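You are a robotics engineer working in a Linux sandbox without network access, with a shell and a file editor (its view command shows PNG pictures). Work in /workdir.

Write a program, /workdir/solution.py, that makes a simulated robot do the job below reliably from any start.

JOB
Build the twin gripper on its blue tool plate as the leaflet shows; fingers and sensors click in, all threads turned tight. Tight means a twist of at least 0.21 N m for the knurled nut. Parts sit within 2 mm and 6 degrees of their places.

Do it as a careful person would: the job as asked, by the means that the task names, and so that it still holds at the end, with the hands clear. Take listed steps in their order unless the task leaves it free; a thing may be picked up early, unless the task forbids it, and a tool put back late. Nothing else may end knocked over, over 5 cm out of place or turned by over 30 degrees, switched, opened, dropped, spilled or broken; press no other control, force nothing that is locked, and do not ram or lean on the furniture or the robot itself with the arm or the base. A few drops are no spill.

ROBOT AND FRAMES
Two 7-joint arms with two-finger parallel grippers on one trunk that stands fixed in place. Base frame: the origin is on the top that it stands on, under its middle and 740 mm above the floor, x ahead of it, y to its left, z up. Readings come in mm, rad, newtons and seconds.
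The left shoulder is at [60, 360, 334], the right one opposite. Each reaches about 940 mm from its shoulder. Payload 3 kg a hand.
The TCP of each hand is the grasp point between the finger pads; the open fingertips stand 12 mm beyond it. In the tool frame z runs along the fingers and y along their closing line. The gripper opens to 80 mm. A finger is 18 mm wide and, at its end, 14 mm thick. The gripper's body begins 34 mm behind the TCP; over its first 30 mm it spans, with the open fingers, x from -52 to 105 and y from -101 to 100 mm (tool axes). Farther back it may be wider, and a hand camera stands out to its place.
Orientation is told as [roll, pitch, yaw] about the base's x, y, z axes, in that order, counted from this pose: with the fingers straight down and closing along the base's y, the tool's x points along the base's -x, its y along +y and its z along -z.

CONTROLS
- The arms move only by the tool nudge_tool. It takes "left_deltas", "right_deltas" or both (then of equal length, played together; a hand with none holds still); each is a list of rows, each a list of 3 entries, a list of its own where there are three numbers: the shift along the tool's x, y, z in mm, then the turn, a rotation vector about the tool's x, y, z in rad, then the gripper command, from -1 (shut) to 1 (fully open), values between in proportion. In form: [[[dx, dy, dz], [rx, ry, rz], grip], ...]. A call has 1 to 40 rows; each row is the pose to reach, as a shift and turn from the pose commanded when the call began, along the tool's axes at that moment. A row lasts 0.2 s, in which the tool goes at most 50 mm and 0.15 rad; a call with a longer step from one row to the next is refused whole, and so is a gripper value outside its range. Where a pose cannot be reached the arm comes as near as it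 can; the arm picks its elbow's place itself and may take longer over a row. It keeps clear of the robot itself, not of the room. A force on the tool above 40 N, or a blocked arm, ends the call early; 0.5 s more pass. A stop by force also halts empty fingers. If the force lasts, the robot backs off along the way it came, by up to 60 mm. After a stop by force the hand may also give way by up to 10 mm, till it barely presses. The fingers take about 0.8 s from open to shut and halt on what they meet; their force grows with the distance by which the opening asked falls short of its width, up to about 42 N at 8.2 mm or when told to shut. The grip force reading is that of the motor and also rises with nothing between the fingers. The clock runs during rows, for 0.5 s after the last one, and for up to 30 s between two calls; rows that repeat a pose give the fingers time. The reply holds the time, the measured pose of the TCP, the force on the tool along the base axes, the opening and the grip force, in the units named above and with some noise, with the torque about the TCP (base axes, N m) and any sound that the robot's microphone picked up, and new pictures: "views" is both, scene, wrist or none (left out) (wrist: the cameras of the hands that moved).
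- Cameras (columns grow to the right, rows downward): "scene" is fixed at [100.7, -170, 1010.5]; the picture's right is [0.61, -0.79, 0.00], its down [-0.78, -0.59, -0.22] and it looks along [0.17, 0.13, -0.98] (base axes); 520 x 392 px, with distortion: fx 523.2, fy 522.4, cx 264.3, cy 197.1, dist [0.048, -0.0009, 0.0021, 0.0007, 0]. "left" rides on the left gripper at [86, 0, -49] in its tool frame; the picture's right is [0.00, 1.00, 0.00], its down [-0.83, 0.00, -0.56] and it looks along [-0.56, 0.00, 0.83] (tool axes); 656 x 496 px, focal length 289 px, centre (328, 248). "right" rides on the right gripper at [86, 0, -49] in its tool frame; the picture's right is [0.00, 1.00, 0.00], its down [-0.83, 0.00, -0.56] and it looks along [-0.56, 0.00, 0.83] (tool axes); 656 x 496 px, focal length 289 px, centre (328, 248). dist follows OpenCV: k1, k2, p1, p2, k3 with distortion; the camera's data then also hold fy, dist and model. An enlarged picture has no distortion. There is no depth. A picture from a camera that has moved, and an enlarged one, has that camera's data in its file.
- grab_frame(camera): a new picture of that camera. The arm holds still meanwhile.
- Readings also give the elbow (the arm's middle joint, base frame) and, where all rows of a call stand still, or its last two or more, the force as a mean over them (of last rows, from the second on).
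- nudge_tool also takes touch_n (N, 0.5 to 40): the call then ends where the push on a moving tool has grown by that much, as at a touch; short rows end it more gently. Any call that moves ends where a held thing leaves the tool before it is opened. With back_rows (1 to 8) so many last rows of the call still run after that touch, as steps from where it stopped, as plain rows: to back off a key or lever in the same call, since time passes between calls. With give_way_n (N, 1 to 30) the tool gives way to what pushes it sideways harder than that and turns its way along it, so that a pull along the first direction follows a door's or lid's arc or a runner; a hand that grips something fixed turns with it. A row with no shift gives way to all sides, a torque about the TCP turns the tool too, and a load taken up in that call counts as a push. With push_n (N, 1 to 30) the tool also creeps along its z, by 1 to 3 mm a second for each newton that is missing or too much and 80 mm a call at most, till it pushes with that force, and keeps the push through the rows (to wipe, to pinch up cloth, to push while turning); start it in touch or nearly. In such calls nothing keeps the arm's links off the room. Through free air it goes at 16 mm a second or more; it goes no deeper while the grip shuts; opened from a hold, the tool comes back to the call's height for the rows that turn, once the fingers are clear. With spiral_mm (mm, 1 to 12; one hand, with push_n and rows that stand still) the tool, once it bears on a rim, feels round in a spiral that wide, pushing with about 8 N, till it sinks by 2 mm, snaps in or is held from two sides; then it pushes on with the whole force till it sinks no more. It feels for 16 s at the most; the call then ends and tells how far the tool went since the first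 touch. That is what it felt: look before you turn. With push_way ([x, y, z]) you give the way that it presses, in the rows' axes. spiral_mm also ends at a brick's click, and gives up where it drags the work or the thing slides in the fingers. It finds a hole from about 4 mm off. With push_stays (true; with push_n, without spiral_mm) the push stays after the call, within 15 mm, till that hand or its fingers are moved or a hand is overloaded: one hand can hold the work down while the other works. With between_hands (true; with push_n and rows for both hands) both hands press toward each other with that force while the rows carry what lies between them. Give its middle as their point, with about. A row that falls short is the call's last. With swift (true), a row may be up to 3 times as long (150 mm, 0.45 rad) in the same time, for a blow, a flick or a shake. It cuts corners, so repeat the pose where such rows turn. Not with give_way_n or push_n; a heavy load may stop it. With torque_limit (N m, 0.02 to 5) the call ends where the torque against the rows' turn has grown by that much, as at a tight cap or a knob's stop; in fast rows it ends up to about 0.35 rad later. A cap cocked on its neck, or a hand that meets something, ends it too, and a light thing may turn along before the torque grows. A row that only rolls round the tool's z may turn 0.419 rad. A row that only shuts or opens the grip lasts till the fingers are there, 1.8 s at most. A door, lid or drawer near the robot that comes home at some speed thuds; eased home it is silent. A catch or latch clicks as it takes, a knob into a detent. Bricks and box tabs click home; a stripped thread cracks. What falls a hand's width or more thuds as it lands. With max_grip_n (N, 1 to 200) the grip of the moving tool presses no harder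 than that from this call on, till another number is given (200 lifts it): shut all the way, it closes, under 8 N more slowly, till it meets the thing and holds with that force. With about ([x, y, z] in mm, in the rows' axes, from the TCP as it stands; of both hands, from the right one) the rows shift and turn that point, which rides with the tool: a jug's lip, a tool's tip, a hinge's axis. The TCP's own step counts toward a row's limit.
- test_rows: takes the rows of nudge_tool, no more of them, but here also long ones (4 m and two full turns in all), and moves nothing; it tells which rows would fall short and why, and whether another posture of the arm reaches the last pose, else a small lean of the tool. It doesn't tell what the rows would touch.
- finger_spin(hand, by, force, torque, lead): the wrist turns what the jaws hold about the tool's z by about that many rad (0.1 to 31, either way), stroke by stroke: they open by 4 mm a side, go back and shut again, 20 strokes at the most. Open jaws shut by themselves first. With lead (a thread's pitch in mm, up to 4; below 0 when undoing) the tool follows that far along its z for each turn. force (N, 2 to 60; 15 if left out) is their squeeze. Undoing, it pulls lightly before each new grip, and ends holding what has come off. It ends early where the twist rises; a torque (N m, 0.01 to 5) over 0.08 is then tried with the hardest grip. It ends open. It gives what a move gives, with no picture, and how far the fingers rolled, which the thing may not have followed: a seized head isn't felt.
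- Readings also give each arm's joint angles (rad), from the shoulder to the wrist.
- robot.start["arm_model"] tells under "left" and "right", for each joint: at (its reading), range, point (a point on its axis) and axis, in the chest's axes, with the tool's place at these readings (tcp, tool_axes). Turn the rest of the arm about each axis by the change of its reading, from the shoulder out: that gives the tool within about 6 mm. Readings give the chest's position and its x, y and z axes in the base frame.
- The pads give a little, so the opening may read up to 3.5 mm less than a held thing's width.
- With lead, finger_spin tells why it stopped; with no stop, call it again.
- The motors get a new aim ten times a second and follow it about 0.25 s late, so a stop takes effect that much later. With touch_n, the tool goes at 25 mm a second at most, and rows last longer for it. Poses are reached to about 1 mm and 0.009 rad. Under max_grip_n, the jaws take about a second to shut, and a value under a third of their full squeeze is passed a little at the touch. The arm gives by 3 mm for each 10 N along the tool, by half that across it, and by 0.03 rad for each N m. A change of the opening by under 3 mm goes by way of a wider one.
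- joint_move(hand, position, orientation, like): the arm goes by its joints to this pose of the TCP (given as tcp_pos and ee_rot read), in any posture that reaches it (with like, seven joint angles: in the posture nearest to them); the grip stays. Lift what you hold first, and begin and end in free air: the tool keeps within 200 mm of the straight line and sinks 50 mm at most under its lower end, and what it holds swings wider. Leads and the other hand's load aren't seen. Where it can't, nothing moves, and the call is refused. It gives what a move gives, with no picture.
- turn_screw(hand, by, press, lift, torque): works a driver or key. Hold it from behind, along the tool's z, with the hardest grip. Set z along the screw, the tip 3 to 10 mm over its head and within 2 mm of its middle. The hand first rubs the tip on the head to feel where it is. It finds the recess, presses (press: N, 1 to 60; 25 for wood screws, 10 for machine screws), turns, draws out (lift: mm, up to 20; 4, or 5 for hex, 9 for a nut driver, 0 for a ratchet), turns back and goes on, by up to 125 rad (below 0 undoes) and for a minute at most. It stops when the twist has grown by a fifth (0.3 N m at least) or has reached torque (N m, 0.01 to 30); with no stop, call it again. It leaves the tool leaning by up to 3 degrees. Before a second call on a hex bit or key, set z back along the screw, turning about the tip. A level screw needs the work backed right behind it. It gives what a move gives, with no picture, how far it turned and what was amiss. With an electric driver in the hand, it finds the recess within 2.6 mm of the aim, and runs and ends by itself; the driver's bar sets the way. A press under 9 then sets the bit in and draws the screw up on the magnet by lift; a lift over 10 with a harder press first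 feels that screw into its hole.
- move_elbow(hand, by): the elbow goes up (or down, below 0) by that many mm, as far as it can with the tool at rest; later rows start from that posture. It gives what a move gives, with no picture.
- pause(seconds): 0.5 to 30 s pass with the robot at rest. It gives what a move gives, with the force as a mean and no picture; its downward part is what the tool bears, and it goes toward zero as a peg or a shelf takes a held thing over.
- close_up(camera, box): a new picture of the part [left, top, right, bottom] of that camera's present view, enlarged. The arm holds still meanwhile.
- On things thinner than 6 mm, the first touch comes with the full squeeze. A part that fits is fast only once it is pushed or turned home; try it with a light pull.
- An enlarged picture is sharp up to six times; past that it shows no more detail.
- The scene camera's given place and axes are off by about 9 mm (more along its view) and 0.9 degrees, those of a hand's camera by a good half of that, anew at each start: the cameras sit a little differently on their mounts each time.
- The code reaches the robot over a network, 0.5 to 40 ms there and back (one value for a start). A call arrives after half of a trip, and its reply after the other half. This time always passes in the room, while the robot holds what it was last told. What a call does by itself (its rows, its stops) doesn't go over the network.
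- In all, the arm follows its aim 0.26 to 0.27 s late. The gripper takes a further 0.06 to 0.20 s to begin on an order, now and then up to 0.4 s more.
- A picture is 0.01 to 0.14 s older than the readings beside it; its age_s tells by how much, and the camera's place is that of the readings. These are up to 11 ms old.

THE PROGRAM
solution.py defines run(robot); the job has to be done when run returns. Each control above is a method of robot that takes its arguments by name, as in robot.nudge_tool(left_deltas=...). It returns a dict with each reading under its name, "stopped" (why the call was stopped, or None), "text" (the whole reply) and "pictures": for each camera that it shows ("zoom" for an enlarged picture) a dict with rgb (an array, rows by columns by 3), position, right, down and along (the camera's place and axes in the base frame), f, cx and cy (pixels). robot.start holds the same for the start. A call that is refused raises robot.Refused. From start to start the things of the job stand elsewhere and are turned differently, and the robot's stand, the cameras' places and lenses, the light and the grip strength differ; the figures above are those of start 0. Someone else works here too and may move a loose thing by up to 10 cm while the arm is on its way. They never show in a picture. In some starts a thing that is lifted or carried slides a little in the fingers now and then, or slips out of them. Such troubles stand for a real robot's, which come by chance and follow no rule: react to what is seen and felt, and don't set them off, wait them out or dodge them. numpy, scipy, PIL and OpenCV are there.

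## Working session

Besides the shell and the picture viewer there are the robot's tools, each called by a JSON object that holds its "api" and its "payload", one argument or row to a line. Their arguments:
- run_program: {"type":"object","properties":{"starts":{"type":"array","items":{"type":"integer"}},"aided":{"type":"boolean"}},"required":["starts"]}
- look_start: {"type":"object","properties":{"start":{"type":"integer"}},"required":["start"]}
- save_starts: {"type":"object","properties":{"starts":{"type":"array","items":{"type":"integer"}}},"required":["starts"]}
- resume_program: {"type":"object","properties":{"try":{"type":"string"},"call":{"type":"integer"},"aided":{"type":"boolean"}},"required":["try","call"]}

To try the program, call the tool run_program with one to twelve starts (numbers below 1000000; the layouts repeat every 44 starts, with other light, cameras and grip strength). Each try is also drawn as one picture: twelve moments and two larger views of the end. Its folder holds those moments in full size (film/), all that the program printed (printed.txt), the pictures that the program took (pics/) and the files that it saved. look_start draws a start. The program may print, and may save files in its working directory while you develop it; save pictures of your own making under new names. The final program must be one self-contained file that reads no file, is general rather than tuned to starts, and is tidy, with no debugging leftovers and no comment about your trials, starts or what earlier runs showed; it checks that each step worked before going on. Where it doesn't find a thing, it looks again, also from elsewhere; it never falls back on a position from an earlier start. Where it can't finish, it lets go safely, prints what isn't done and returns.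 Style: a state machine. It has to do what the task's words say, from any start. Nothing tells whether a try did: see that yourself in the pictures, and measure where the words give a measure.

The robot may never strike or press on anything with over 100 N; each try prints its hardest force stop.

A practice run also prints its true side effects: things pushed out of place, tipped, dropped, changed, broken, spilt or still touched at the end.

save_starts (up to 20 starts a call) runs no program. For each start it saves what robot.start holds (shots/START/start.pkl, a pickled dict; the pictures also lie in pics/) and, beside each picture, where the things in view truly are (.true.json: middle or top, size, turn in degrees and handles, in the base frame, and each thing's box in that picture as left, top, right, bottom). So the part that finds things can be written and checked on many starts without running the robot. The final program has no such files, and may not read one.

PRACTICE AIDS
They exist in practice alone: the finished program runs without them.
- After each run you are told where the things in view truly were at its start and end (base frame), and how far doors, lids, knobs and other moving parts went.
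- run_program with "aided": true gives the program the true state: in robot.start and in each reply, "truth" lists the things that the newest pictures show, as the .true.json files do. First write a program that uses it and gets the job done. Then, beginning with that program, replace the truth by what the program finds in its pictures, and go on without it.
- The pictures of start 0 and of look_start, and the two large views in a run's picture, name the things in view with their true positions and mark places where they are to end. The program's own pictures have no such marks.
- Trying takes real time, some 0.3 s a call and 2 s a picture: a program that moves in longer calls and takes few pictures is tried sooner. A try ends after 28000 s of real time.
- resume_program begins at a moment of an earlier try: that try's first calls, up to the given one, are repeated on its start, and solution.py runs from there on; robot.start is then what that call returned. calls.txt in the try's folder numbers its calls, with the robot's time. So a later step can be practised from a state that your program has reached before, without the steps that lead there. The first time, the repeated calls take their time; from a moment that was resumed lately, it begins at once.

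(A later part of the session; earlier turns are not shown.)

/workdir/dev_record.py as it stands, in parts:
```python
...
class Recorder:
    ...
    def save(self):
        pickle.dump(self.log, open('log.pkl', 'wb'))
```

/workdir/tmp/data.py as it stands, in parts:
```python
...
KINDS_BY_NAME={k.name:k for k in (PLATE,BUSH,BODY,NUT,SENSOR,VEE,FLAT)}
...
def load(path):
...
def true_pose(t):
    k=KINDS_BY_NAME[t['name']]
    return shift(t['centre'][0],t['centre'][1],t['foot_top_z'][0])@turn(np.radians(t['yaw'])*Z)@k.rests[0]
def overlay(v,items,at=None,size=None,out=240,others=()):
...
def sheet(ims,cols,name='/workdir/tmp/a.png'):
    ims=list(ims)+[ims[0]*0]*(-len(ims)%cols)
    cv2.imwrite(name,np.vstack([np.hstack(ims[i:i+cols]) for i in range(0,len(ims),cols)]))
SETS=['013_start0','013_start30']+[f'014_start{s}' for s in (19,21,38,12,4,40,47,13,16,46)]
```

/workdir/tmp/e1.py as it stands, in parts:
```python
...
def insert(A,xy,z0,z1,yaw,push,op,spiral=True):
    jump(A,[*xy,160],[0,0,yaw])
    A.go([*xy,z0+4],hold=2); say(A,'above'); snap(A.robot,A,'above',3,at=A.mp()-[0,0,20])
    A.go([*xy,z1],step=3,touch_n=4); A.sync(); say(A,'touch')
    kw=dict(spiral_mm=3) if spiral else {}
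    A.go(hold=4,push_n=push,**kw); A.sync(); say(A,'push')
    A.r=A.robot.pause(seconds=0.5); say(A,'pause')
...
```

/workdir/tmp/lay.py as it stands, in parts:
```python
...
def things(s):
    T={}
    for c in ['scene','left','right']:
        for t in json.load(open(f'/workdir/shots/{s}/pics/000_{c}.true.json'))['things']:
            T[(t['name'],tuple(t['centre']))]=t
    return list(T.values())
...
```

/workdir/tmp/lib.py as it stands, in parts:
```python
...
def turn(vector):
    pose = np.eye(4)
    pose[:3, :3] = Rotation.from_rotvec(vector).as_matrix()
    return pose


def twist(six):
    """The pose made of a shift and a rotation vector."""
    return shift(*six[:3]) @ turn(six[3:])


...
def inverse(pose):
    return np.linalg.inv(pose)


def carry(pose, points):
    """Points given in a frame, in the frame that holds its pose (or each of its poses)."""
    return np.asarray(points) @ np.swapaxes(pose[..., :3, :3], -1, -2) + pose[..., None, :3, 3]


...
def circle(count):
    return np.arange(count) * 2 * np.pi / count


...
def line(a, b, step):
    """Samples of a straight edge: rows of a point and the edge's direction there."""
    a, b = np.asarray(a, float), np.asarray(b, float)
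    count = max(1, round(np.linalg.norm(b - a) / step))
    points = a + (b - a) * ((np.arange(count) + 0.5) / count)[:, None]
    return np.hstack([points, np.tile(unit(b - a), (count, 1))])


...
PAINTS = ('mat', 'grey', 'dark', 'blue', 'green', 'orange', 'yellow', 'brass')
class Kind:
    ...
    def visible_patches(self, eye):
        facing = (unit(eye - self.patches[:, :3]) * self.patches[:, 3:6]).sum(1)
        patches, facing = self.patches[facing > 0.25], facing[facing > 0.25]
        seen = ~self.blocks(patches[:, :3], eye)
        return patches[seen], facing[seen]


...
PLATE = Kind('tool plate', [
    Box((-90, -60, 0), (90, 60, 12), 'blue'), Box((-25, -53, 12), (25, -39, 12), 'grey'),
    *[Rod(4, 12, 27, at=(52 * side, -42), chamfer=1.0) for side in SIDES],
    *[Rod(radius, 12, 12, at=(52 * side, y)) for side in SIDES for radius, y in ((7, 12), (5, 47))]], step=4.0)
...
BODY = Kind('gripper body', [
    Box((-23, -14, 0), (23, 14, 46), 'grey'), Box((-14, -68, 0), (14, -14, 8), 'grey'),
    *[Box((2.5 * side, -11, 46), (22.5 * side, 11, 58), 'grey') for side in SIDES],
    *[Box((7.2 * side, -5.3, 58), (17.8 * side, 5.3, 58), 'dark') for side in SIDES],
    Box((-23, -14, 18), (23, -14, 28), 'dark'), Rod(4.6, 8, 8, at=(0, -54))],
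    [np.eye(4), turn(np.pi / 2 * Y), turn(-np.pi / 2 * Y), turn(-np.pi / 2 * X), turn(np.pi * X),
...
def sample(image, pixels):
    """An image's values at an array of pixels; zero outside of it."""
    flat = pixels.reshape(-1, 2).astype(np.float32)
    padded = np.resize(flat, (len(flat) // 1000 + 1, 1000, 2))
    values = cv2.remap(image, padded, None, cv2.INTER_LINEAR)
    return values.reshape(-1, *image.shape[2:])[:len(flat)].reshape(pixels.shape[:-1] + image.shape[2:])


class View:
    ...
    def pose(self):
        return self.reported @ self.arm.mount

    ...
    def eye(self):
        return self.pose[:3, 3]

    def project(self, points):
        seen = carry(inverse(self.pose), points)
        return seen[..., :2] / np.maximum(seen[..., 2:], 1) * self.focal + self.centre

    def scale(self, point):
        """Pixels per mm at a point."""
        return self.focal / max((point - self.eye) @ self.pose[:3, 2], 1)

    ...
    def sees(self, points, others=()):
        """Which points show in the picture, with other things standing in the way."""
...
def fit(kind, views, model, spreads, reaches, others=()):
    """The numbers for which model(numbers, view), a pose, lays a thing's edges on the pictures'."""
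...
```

```bash
cd /workdir && cat tmp/data.py tmp/t2.py tmp/d1.py tmp/mont.py; ls runs; ls runs/014_start19 | head -20
```

```text
import sys,pickle,glob,time; sys.path.insert(0,'/workdir')
import numpy as np,cv2
src=''.join(open(f).read() for f in sorted(glob.glob('/workdir/src/*.py')))
open('/workdir/tmp/lib.py','w').write(src)
from lib import *
np.set_printoptions(suppress=True, precision=2, linewidth=200)
KINDS_BY_NAME={k.name:k for k in (PLATE,BUSH,BODY,NUT,SENSOR,VEE,FLAT)}
class Fake:
    Refused=Exception
def load(path):
    log=pickle.load(open(f'/workdir/runs/{path}/log.pkl','rb'))
    f=Fake(); f.start=log[0][2]; arms={s:Arm(f,s) for s in('left','right')}; arms['left'].other,arms['right'].other=arms['right'],arms['left']
    views=[];T={}
    for i,(name,kw,r,tag) in enumerate(log):
        if not isinstance(r,dict): continue
        for t in r.get('truth') or []: T[t['name'],tuple(t['centre'])]=t
        if 'left_tcp_pos' in r:
            for a in arms.values(): a.read(r)
        if name in('grab_frame','close_up'):
            p=dict(list(r['pictures'].values())[0]); p['rgb']=cv2.imdecode(np.frombuffer(p['rgb'],np.uint8),1)
            v=View(p,arms[kw['camera']]); v.tag=tag; v.truth=r.get('truth'); v.n=i; views.append(v)
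    return arms,views,list(T.values())
def true_pose(t):
    k=KINDS_BY_NAME[t['name']]
    return shift(t['centre'][0],t['centre'][1],t['foot_top_z'][0])@turn(np.radians(t['yaw'])*Z)@k.rests[0]
def overlay(v,items,at=None,size=None,out=240,others=()):
    im=v.rgb[:,:,::-1]
    if at is None: M=np.array([[1,0,0],[0,1,0.]]); dim=(656,496)
    else:
        u=v.project([at])[0]; s=out/(size*v.scale(np.array(at))); M=np.array([[s,0,out/2-s*u[0]],[0,s,out/2-s*u[1]]]); dim=(out,out)
    im=cv2.warpAffine(im,M,dim,flags=cv2.INTER_CUBIC)
    for k,pose in items:
        e=v.edges_of(k,pose,others)
        for u in v.project(carry(pose,e[:,:3]))@M[:,:2].T+M[:,2]: cv2.circle(im,tuple((u*16).round().astype(int)),10,(255,0,255),-1,cv2.LINE_AA,4)
    return im[::-1,::-1].copy()
def sheet(ims,cols,name='/workdir/tmp/a.png'):
    ims=list(ims)+[ims[0]*0]*(-len(ims)%cols)
    cv2.imwrite(name,np.vstack([np.hstack(ims[i:i+cols]) for i in range(0,len(ims),cols)]))
SETS=['013_start0','013_start30']+[f'014_start{s}' for s in (19,21,38,12,4,40,47,13,16,46)]
from data import *
out={}
for path in SETS:
    arms,views,T=load(path); t0=time.time()
    P0=true_pose([t for t in T if t['name']=='tool plate'][0])
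    def model(x,v):
        i=0 if v.arm.side=='left' else 6
        return v.pose@inverse(twist(x[i:i+6]))@inverse(v.pose)@P0@twist([x[12],x[13],0,0,0,x[14]])
    sp=[6,6,12,.015,.015,.015]*2+[5,5,.05]
    x=fit(PLATE,views,model,sp,[16,12,8,5,3,2,1.2,1,1])
    print(path,x[:3],x[3:6]*57.3,x[6:9],x[9:12]*57.3,x[12:14],round(x[14]*57.3,2),round(time.time()-t0,1))
    arms['left'].mount=twist(x[:6]); arms['right'].mount=twist(x[6:12]); P=P0@twist([x[12],x[13],0,0,0,x[14]])
    out[path]=(x,P)
    r=[fit(PLATE,[v],lambda x,v:P@twist([x[0],x[1],0,0,0,x[2]]),[3,3,.03],[3,1.5,1])[:2] for v in views if len(v.edges_of(PLATE,P))>150]
    print('    per view',np.linalg.norm(r,axis=1))
pickle.dump(out,open('cal.pkl','wb'))
def sight(target, yaw, tilt, dist):
    return shift(*target) @ turn(yaw*Z) @ DOWN @ turn((0.595-tilt)*Y) @ CAMERA @ shift(-86,0,0)*0 if False else None
def view_pose(target, yaw, tilt, dist):
    R = turn(yaw*Z) @ DOWN @ turn((0.595-tilt)*Y)
    cam = R @ CAMERA
    return shift(*(np.array(target) - cam[:3,2]*dist - cam[:3,3])) @ R
def run(robot):
    robot = Recorder(robot)
    try: main(robot)
    except Exception: traceback.print_exc()
    robot.save()
def main(robot):
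    L, R = Arm(robot,'left'), Arm(robot,'right'); L.other, R.other = R, L
    rel = Relief.of_room(); x,y = Relief.places()
    rel.heights = np.maximum(rel.heights, np.where(x>40, np.clip((x-470)*1.73,125,270), -100)).astype('f4')
    for A in (L,R): A.move(shift(430,np.clip(A.pose[1,3],-620,620),max(A.pose[2,3],340))@DOWN,opening=0)
    def goto(A, poses, rel):
        q,_,m = A.postures(poses, rel, A.width)
        cost = m - 0.12*abs(q-A.joints).max(1)
        for i in np.argsort(-cost)[:3]:
            if not np.isfinite(cost[i]): break
            try: A.travel(q[i], rel); return True
            except Trouble as t: print('trouble', t)
        return False
    robot.tag='survey'
    for A,pts in ((L,[(450,20),(450,230),(250,330),(220,160),(170,20)]),(R,[(220,-170),(450,-190),(450,-400),(270,-360),]+([(430,-620),(220,-600)] if robot.start['right_tcp_pos'][1]<-700 else []))):
        A.other.park(rel)
        for p in pts:
            t=time.time()
            ok = goto(A,[view_pose((*p,0),a,0,360) for a in circle(12)], rel)
            if ok: A.look()
            ok or print(A.side,p,ok)
    T={}
    for c in robot.log:
        if isinstance(c[2],dict):
            for t in c[2].get('truth') or []: T[t['name'],tuple(t['centre'])]=t
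    plate=[t for t in T.values() if t['name']=='tool plate'][0]['centre']
    robot.tag='calib'
    for A in (R,L):
        A.other.park(rel)
        for a0 in circle(4):
            ok = goto(A,[view_pose(plate,a0+da,tilt,d) for da in (-.3,0,.3) for tilt,d in ((.6,290),(.45,270))], rel)
            if ok: A.look(plate,2)
            ok or print(A.side,a0,ok)
    L.park(rel); robot.tag='park'; L.look()
import sys,cv2,numpy as np
# usage: mont.py out cols flip scale files...
out,cols,flip,sc=sys.argv[1],int(sys.argv[2]),int(sys.argv[3]),float(sys.argv[4]); fs=sys.argv[5:]
ims=[]
for f in fs:
    im=cv2.imread(f)
    if flip: im=im[::-1,::-1]
    im=cv2.resize(im,None,fx=sc,fy=sc,interpolation=cv2.INTER_AREA if sc<1 else cv2.INTER_CUBIC).copy()
    cv2.putText(im,f.split('/')[-1][:-4],(3,14),0,0.45,(0,255,255),1)
    ims.append(im)
h=max(i.shape[0] for i in ims); w=max(i.shape[1] for i in ims)
rows=-(-len(ims)//cols); M=np.zeros((rows*h,cols*w,3),np.uint8)
for k,i in enumerate(ims): M[k//cols*h:k//cols*h+i.shape[0],k%cols*w:k%cols*w+i.shape[1]]=i
cv2.imwrite(out,M)
002_start1
005_start0
006_start0
007_start0
008_start0
009_start0
010_start0
011_start0
012_start0
013_start0
013_start19
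013_start30
014_start12
014_start13
014_start16
014_start19
014_start21
014_start38
014_start4
014_start40
014_start46
014_start47
calls.txt
film
film.png
log.pkl
pics
printed.txt
solution.py
```

View /workdir/start0/pics/000_scene.png

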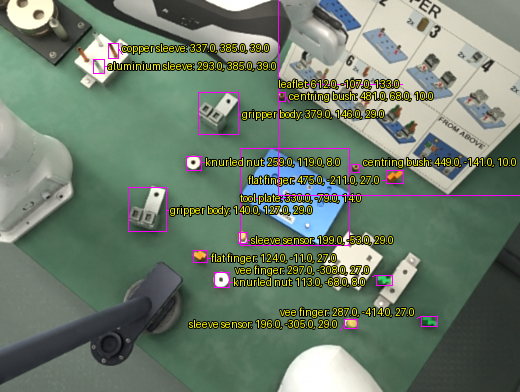

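```bash
cd /workdir && ls runs/014_start21/pics | head -30 && python tmp/mont.py tmp/a.png 3 1 0.8 $(ls runs/014_start21/pics/*.png | grep -v 000_ | head -9)
```

```text
000_left.json
000_left.png
000_right.json
000_right.png
000_scene.json
000_scene.png
006_left.json
006_left.png
008_left.json
008_left.png
010_left.json
010_left.png
013_left.json
013_left.png
015_left.json
015_left.png
019_right.json
019_right.png
021_right.json
021_right.png
024_right.json
024_right.png
026_right.json
026_right.png
029_zoom.json
029_zoom.png
033_zoom.json
033_zoom.png
037_zoom.json
037_zoom.png
```

View /workdir/tmp/a.png

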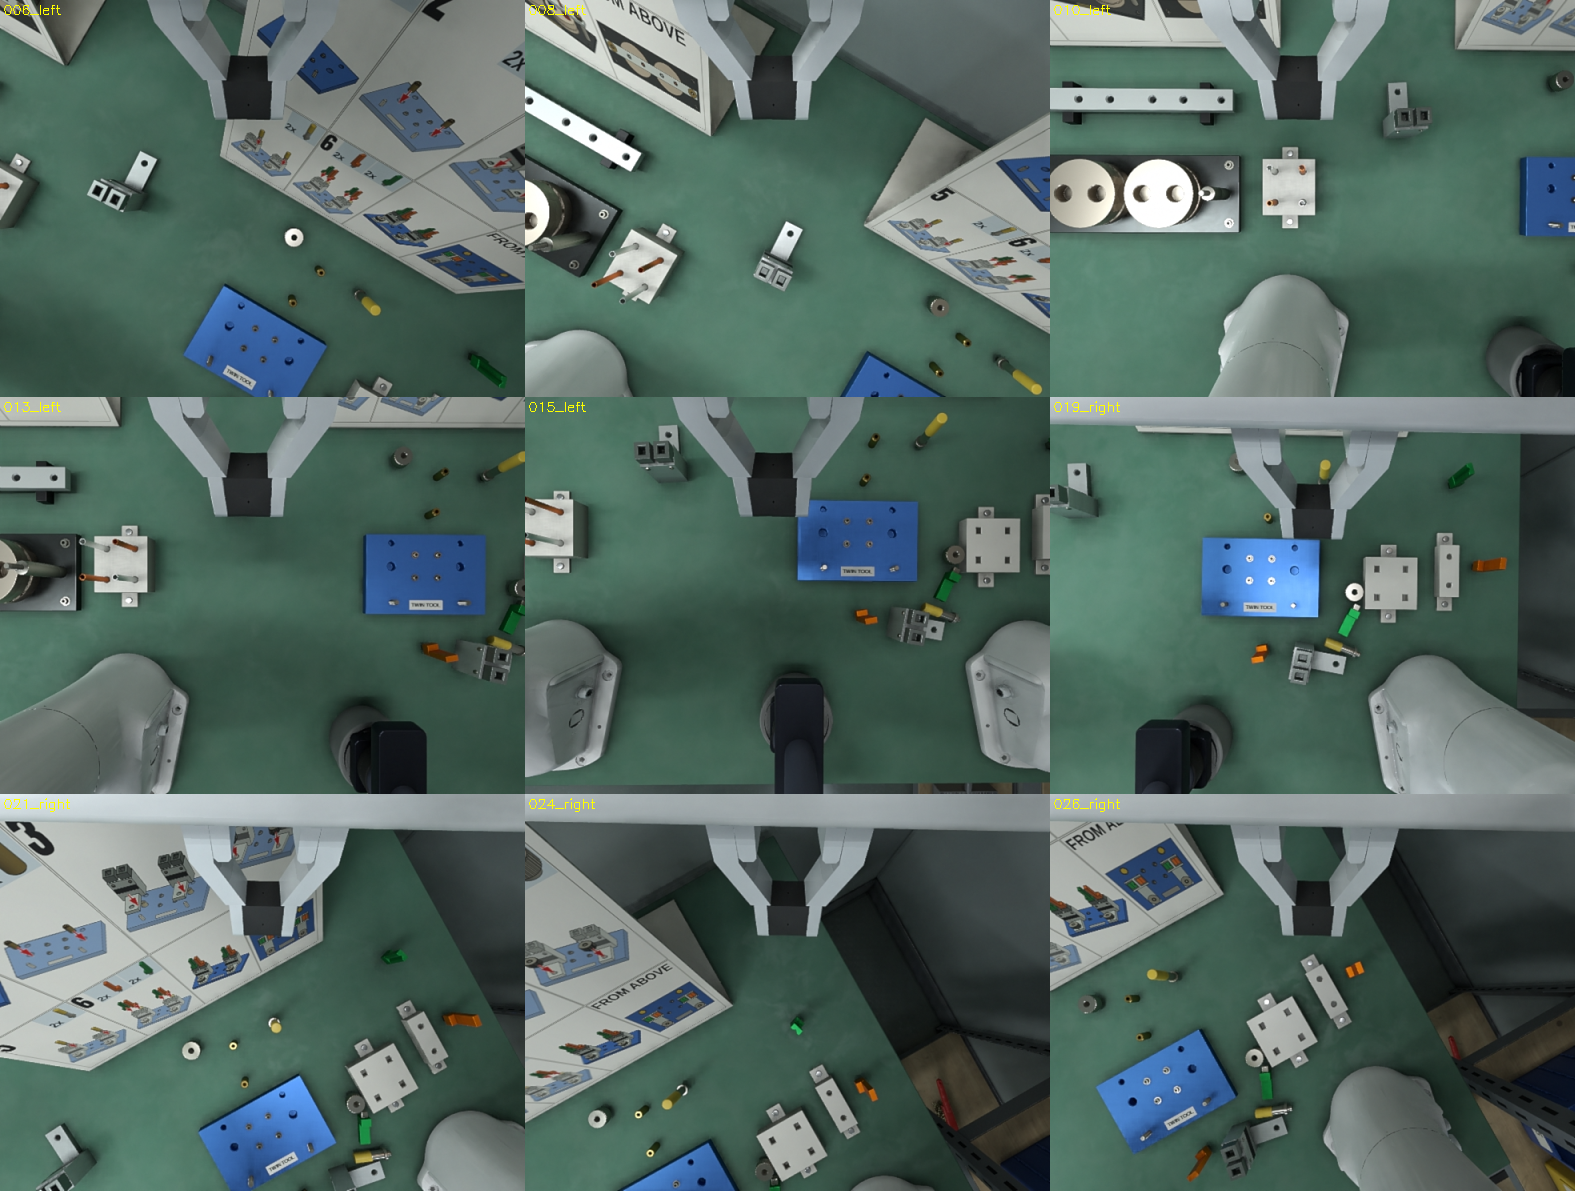

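```bash
cd /workdir/tmp && cat > t3.py <<'EOF'
from data import *
cal=pickle.load(open('cal.pkl','rb'))
ims=[]
for path in ['013_start0','014_start47','014_start38']:
    arms,views,T=load(path); x,P=cal[path]
    arms['left'].mount=twist(x[:6]); arms['right'].mount=twist(x[6:12])
    for name in ['centring bush','gripper body','knurled nut','sleeve sensor','vee finger','flat finger']:
        k=KINDS_BY_NAME[name]
        ts=[t for t in T if t['name']==name and abs(t.get('tilt',0))<5]
        best=None
        for t in ts:
            p=true_pose(t); c=carry(p,[k.middle])[0]
            vs=[v for v in views if v.sees(carry(p,k.coarse)).all()]
            v=max(vs,key=lambda v:v.scale(c))
            if best is None or v.scale(c)>best[0]: best=(v.scale(c),t,p,vs,v,c)
        s,t,p,vs,v,c=best
        d=fit(k,vs,lambda x,v:twist([x[0],x[1],0,0,0,0])@p@turn(x[2]*Z),[3,3,.1],[3,2,1.2,1])
        p2=twist([d[0],d[1],0,0,0,0])@p@turn(d[2]*Z)
        print(path,name,len(vs),round(s,1),d)
        ims.append(overlay(v,[(k,p2)],c,k.radius*2.6,260))
sheet(ims,6)
EOF
python t3.py
```

```text
013_start0 centring bush 9 2.0 [-0.65  0.29  0.  ]
013_start0 gripper body 4 0.9 [-0.83  0.4  -0.01]
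013_start0 knurled nut 7 1.6 [-0.63  1.26  0.  ]
013_start0 sleeve sensor 6 2.1 [-0.83  0.46  0.  ]
013_start0 vee finger 4 0.9 [-0.59  1.19 -0.04]
013_start0 flat finger 3 0.9 [-0.56  0.49  0.01]
014_start47 centring bush 7 0.8 [-0.21 -0.24  0.  ]
014_start47 gripper body 4 0.9 [-0.55  0.15  0.  ]
014_start47 knurled nut 6 0.8 [-0.19  0.61  0.  ]
014_start47 sleeve sensor 5 0.9 [-0.53 -0.42  0.  ]
014_start47 vee finger 3 0.9 [-0.14 -0.81  0.02]
014_start47 flat finger 4 0.9 [-0.51  0.2   0.01]
014_start38 centring bush 12 2.4 [ 0.08 -0.35  0.  ]
014_start38 gripper body 5 0.9 [-0.46  0.09 -0.  ]
014_start38 knurled nut 6 1.4 [-0.5  0.5  0. ]
014_start38 sleeve sensor 11 2.3 [ 0.24  0.07 -0.  ]
014_start38 vee finger 6 0.8 [-0.33 -0.21  0.03]
014_start38 flat finger 3 0.9 [ 0.05 -0.13  0.03]
```

View /workdir/tmp/a.png

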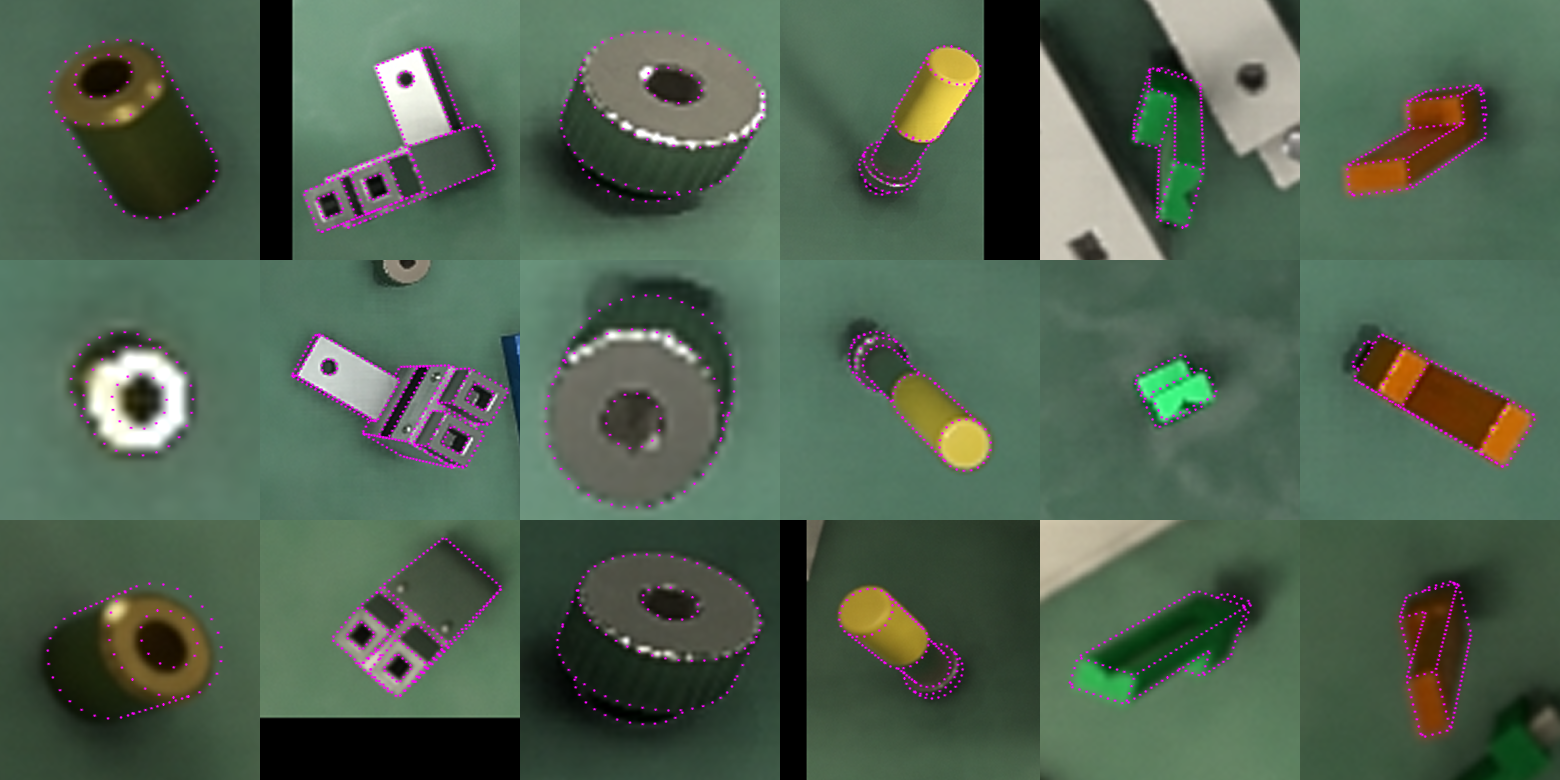

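```bash
cd /workdir/tmp && cat > t4.py <<'EOF'
from data import *
cal=pickle.load(open('cal.pkl','rb'))
rows=[]
def logs(rgb): return np.log(cv2.GaussianBlur(rgb.astype('f4'),(0,0),0.8)+4)
for si,path in enumerate(SETS):
    arms,views,T=load(path); x,P=cal[path]
    arms['left'].mount=twist(x[:6]); arms['right'].mount=twist(x[6:12])
    class O: pass
    oth=[]
    for t in T:
        if t['name'] in KINDS_BY_NAME and abs(t.get('tilt',0))<5:
            o=O(); o.kind=KINDS_BY_NAME[t['name']]; o.pose=true_pose(t); oth.append(o)
    mats={}
    for v in views:
        L=logs(v.rgb); c=np.dstack([L[...,0]-L[...,1],L[...,2]-L[...,1],L[...,1]])
        g=c[(c[...,0]<-.12)&(c[...,2]<-0.08+c[...,2])&(c[...,1]<-0.03)&(c[...,2]>3.3)] if 0 else c[(c[...,0]<-.15)&(c[...,1]<-0.03)&(c[...,2]>3.3)]
        m=np.median(g,0); mats.setdefault(v.arm.side,[]).append(m)
        if v.tag=='park': continue
        for r in g[::3000]: rows.append((si,0,0,1,*(r-m)))
        for ki,o in enumerate(oth):
            pt,f=o.kind.visible_patches(carry(inverse(o.pose),[v.eye])[0])
            p=carry(o.pose,pt[:,:3]); s=v.sees(p+0.5*pt[:,3:6]@o.pose[:3,:3].T,oth)&(f>.4)
            if not s.any(): continue
            cc=sample(c,v.project(p[s]))-m
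            for a,b in list(zip(pt[s],cc))[::(20 if o.kind is PLATE else 4 if o.kind is BODY else 1)]: rows.append((si,list(KINDS_BY_NAME).index(o.kind.name)+1,a[6],a[5],*b))
    print(path,{k:(np.median(m,0),np.std(m,0)) for k,m in mats.items()})
R=np.array(rows); np.save('col.npy',R)
ims=[]
for (ki,pa) in sorted({(int(a),int(b)) for a,b in R[:,1:3]}):
    im=np.full((300,600,3),255,np.uint8)
    for k in np.arange(-2,2.1,.5):
        for o in (0,300):
            cv2.line(im,(int(150+o+k*75),0),(int(150+o+k*75),300),(220,220,220) if k else (120,120,120)); cv2.line(im,(o,int(150-k*75)),(o+300,int(150-k*75)),(220,220,220) if k else (120,120,120))
    S=R[(R[:,1]==ki)&(R[:,2]==pa)]; S=S[np.random.permutation(len(S))[:6000]]
    for r in S:
        col=(0,0,255) if r[3]>.5 else (255,100,0)
        cv2.circle(im,(int(150+r[4]*75),int(150-r[5]*75)),0,col); cv2.circle(im,(int(450+r[4]*75),int(150-r[6]*75)),0,col)
    cv2.putText(im,(['mat']+list(KINDS_BY_NAME))[ki]+' '+PAINTS[pa],(3,14),0,.5,(0,0,0)); ims.append(im)
sheet(ims,3)
EOF
python t4.py
```

```text
013_start0 {'left': (array([-0.3 , -0.2 ,  4.84], dtype=float32), array([0.  , 0.  , 0.08], dtype=float32)), 'right': (array([-0.31, -0.2 ,  4.66], dtype=float32), array([0.01, 0.  , 0.11], dtype=float32))}
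013_start30 {'left': (array([-0.32, -0.17,  4.82], dtype=float32), array([0.01, 0.01, 0.16], dtype=float32)), 'right': (array([-0.27, -0.21,  4.61], dtype=float32), array([0.01, 0.01, 0.11], dtype=float32))}
014_start19 {'left': (array([-0.29, -0.23,  4.91], dtype=float32), array([0.01, 0.01, 0.05], dtype=float32)), 'right': (array([-0.28, -0.22,  4.91], dtype=float32), array([0.01, 0.01, 0.13], dtype=float32))}
014_start21 {'left': (array([-0.37, -0.15,  4.61], dtype=float32), array([0.  , 0.  , 0.12], dtype=float32)), 'right': (array([-0.37, -0.15,  4.55], dtype=float32), array([0.  , 0.  , 0.09], dtype=float32))}
014_start38 {'left': (array([-0.32, -0.22,  4.68], dtype=float32), array([0.  , 0.  , 0.12], dtype=float32)), 'right': (array([-0.28, -0.28,  4.63], dtype=float32), array([0.  , 0.  , 0.06], dtype=float32))}
014_start12 {'left': (array([-0.32, -0.23,  4.62], dtype=float32), array([0.  , 0.  , 0.12], dtype=float32)), 'right': (array([-0.3 , -0.25,  4.69], dtype=float32), array([0.  , 0.  , 0.06], dtype=float32))}
014_start4 {'left': (array([-0.29, -0.21,  4.85], dtype=float32), array([0.01, 0.01, 0.16], dtype=float32)), 'right': (array([-0.3 , -0.21,  4.94], dtype=float32), array([0.  , 0.  , 0.08], dtype=float32))}
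014_start40 {'left': (array([-0.28, -0.19,  4.91], dtype=float32), array([0.01, 0.01, 0.11], dtype=float32)), 'right': (array([-0.32, -0.15,  4.86], dtype=float32), array([0.  , 0.  , 0.09], dtype=float32))}
014_start47 {'left': (array([-0.34, -0.18,  4.84], dtype=float32), array([0.  , 0.  , 0.14], dtype=float32)), 'right': (array([-0.31, -0.18,  4.78], dtype=float32), array([0.  , 0.  , 0.08], dtype=float32))}
014_start13 {'left': (array([-0.36, -0.18,  4.67], dtype=float32), array([0.  , 0.01, 0.09], dtype=float32)), 'right': (array([-0.35, -0.21,  4.5 ], dtype=float32), array([0.  , 0.  , 0.04], dtype=float32))}
014_start16 {'left': (array([-0.27, -0.26,  4.7 ], dtype=float32), array([0.01, 0.01, 0.13], dtype=float32)), 'right': (array([-0.26, -0.27,  4.61], dtype=float32), array([0.  , 0.  , 0.06], dtype=float32))}
014_start46 {'left': (array([-0.34, -0.15,  4.62], dtype=float32), array([0.  , 0.  , 0.13], dtype=float32)), 'right': (array([-0.34, -0.15,  4.6 ], dtype=float32), array([0.01, 0.  , 0.11], dtype=float32))}
```

View /workdir/tmp/a.png

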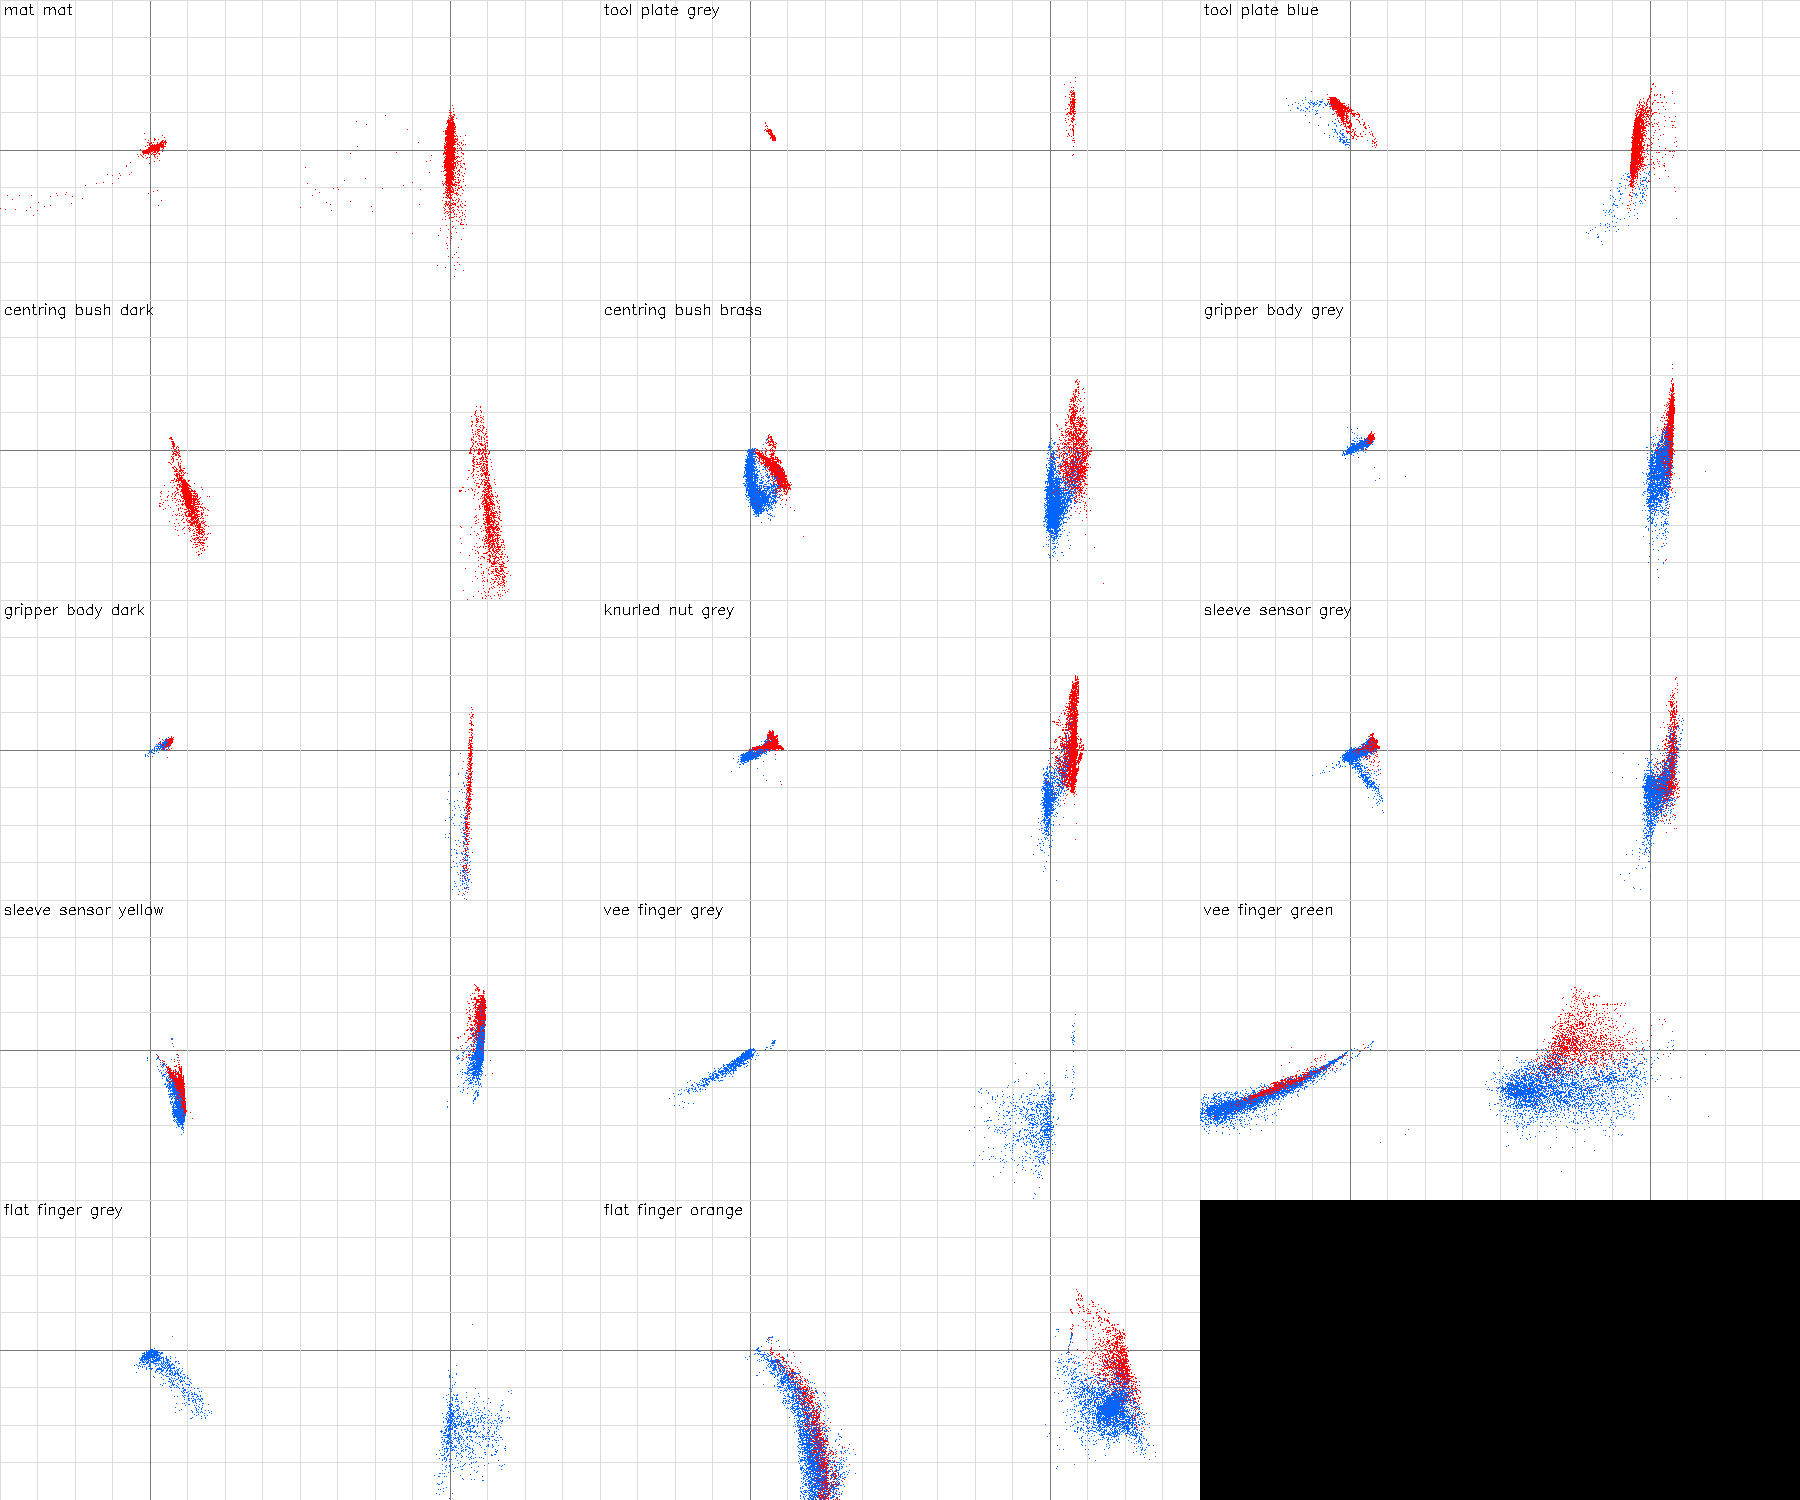

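```bash
cd /workdir/tmp && cat lay.py | head -30; python - <<'EOF'
import sys; sys.path.insert(0,'/workdir/tmp')
from lay import *
for s in range(44):
    for t in things(s):
        if t['name'] in ('centring bush','gripper body','knurled nut','sleeve sensor','vee finger','flat finger') and (abs(t.get('tilt',0))>1 or t['foot_top_z'][0]>0.6):
            print(s,t['name'],t['centre'],t['yaw'],t.get('tilt'),t['foot_top_z'])
EOF
```

```text
import json,glob
def things(s):
    T={}
    for c in ['scene','left','right']:
        for t in json.load(open(f'/workdir/shots/{s}/pics/000_{c}.true.json'))['things']:
            T[(t['name'],tuple(t['centre']))]=t
    return list(T.values())
if __name__=='__main__':
  import collections
  R=collections.defaultdict(list)
  for s in range(46):
    T=things(s)
    cnt=collections.Counter(t['name'] for t in T)
    p=[t for t in T if t['name']=='tool plate']
    l=[t for t in T if t['name']=='leaflet']
    odd=[(t['name'],t['centre'],t['size'],t['yaw'],t['tilt']) for t in T if t['tilt']!=0 or (t['foot_top_z'][0]!=0 and 'sleeve'!=t['name'][-6:])]
    print(s,[(q['centre'][:2],q['yaw']) for q in p],[(q['centre'][:2],q['yaw']) for q in l],sum(v for k,v in cnt.items() if k in('centring bush','gripper body','knurled nut','vee finger','flat finger','sleeve sensor')),odd)
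    for t in T: R[t['name']].append(t['centre'])
  import numpy as np
  for k,v in R.items(): print(k,len(v),np.min(v,0),np.max(v,0))
1 vee finger [224.0, -300.0, 8.0] -69.0 90 [0.0, 16.0]
3 flat finger [349.0, -384.0, 8.0] 3.0 90 [0.0, 16.0]
4 vee finger [270.0, -535.0, 34.0] 13.0 0 [7.0, 60.0]
5 vee finger [255.0, -299.0, 8.0] -73.0 90 [0.0, 16.0]
7 vee finger [200.0, -253.0, 8.0] -93.0 90 [0.0, 16.0]
9 vee finger [295.0, -382.0, 8.0] 173.0 90 [0.0, 16.0]
12 sleeve sensor [342.0, -243.0, 36.0] 26.0 4 [6.0, 66.0]
14 vee finger [373.0, -196.0, 8.0] 110.0 90 [0.0, 16.0]
16 sleeve sensor [219.0, -328.0, 8.0] 101.0 92 [-3.0, 19.0]
21 sleeve sensor [143.0, -222.0, 8.0] -33.0 92 [-3.0, 19.0]
21 vee finger [187.0, -233.0, 8.0] 155.0 90 [0.0, 16.0]
24 flat finger [289.0, -381.0, 8.0] -6.0 90 [0.0, 16.0]
26 sleeve sensor [239.0, -291.0, 8.0] -178.0 92 [-5.0, 21.0]
30 sleeve sensor [156.0, -265.0, 8.0] 135.0 92 [-5.0, 21.0]
30 flat finger [184.0, -361.0, 8.0] 88.0 90 [0.0, 16.0]
38 vee finger [77.0, -201.0, 8.0] -172.0 90 [0.0, 16.0]
41 flat finger [258.0, -423.0, 31.0] 57.0 0 [4.0, 57.0]
42 vee finger [223.0, -291.0, 8.0] 121.0 90 [0.0, 16.0]
```

```bash
cd /workdir/tmp && cat > t5.py <<'EOF'
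from data import *
cal=pickle.load(open('cal.pkl','rb'))
ims=[]
for path in ['013_start0','014_start4','014_start12']:
    arms,views,T=load(path); x,P=cal[path]
    arms['left'].mount=twist(x[:6]); arms['right'].mount=twist(x[6:12])
    c=carry(P,[[0,0,0]])[0]+[0,-190,0]
    vs=sorted([v for v in views if v.sees(c+np.array([[70,70,0],[-70,-70,0],[70,-70,0],[-70,70,0.]])).all()],key=lambda v:np.linalg.norm(v.eye[:2]-c[:2]))[:2]
    for v in vs:
        g=np.indices((500,500)).astype('f4'); pts=np.dstack([c[0]+125-g[0]*.5,c[1]+125-g[1]*.5,0*g[0]+13])
        im=sample(v.rgb,v.project(pts))[:,:,::-1].copy(); ims.append(im)
    print(path,c)
sheet(ims,3)
EOF
python t5.py
```

```text
013_start0 [ 329.16 -268.62    0.  ]
014_start4 [ 265.42 -412.17    0.  ]
014_start12 [ 346.63 -214.87    0.  ]
```

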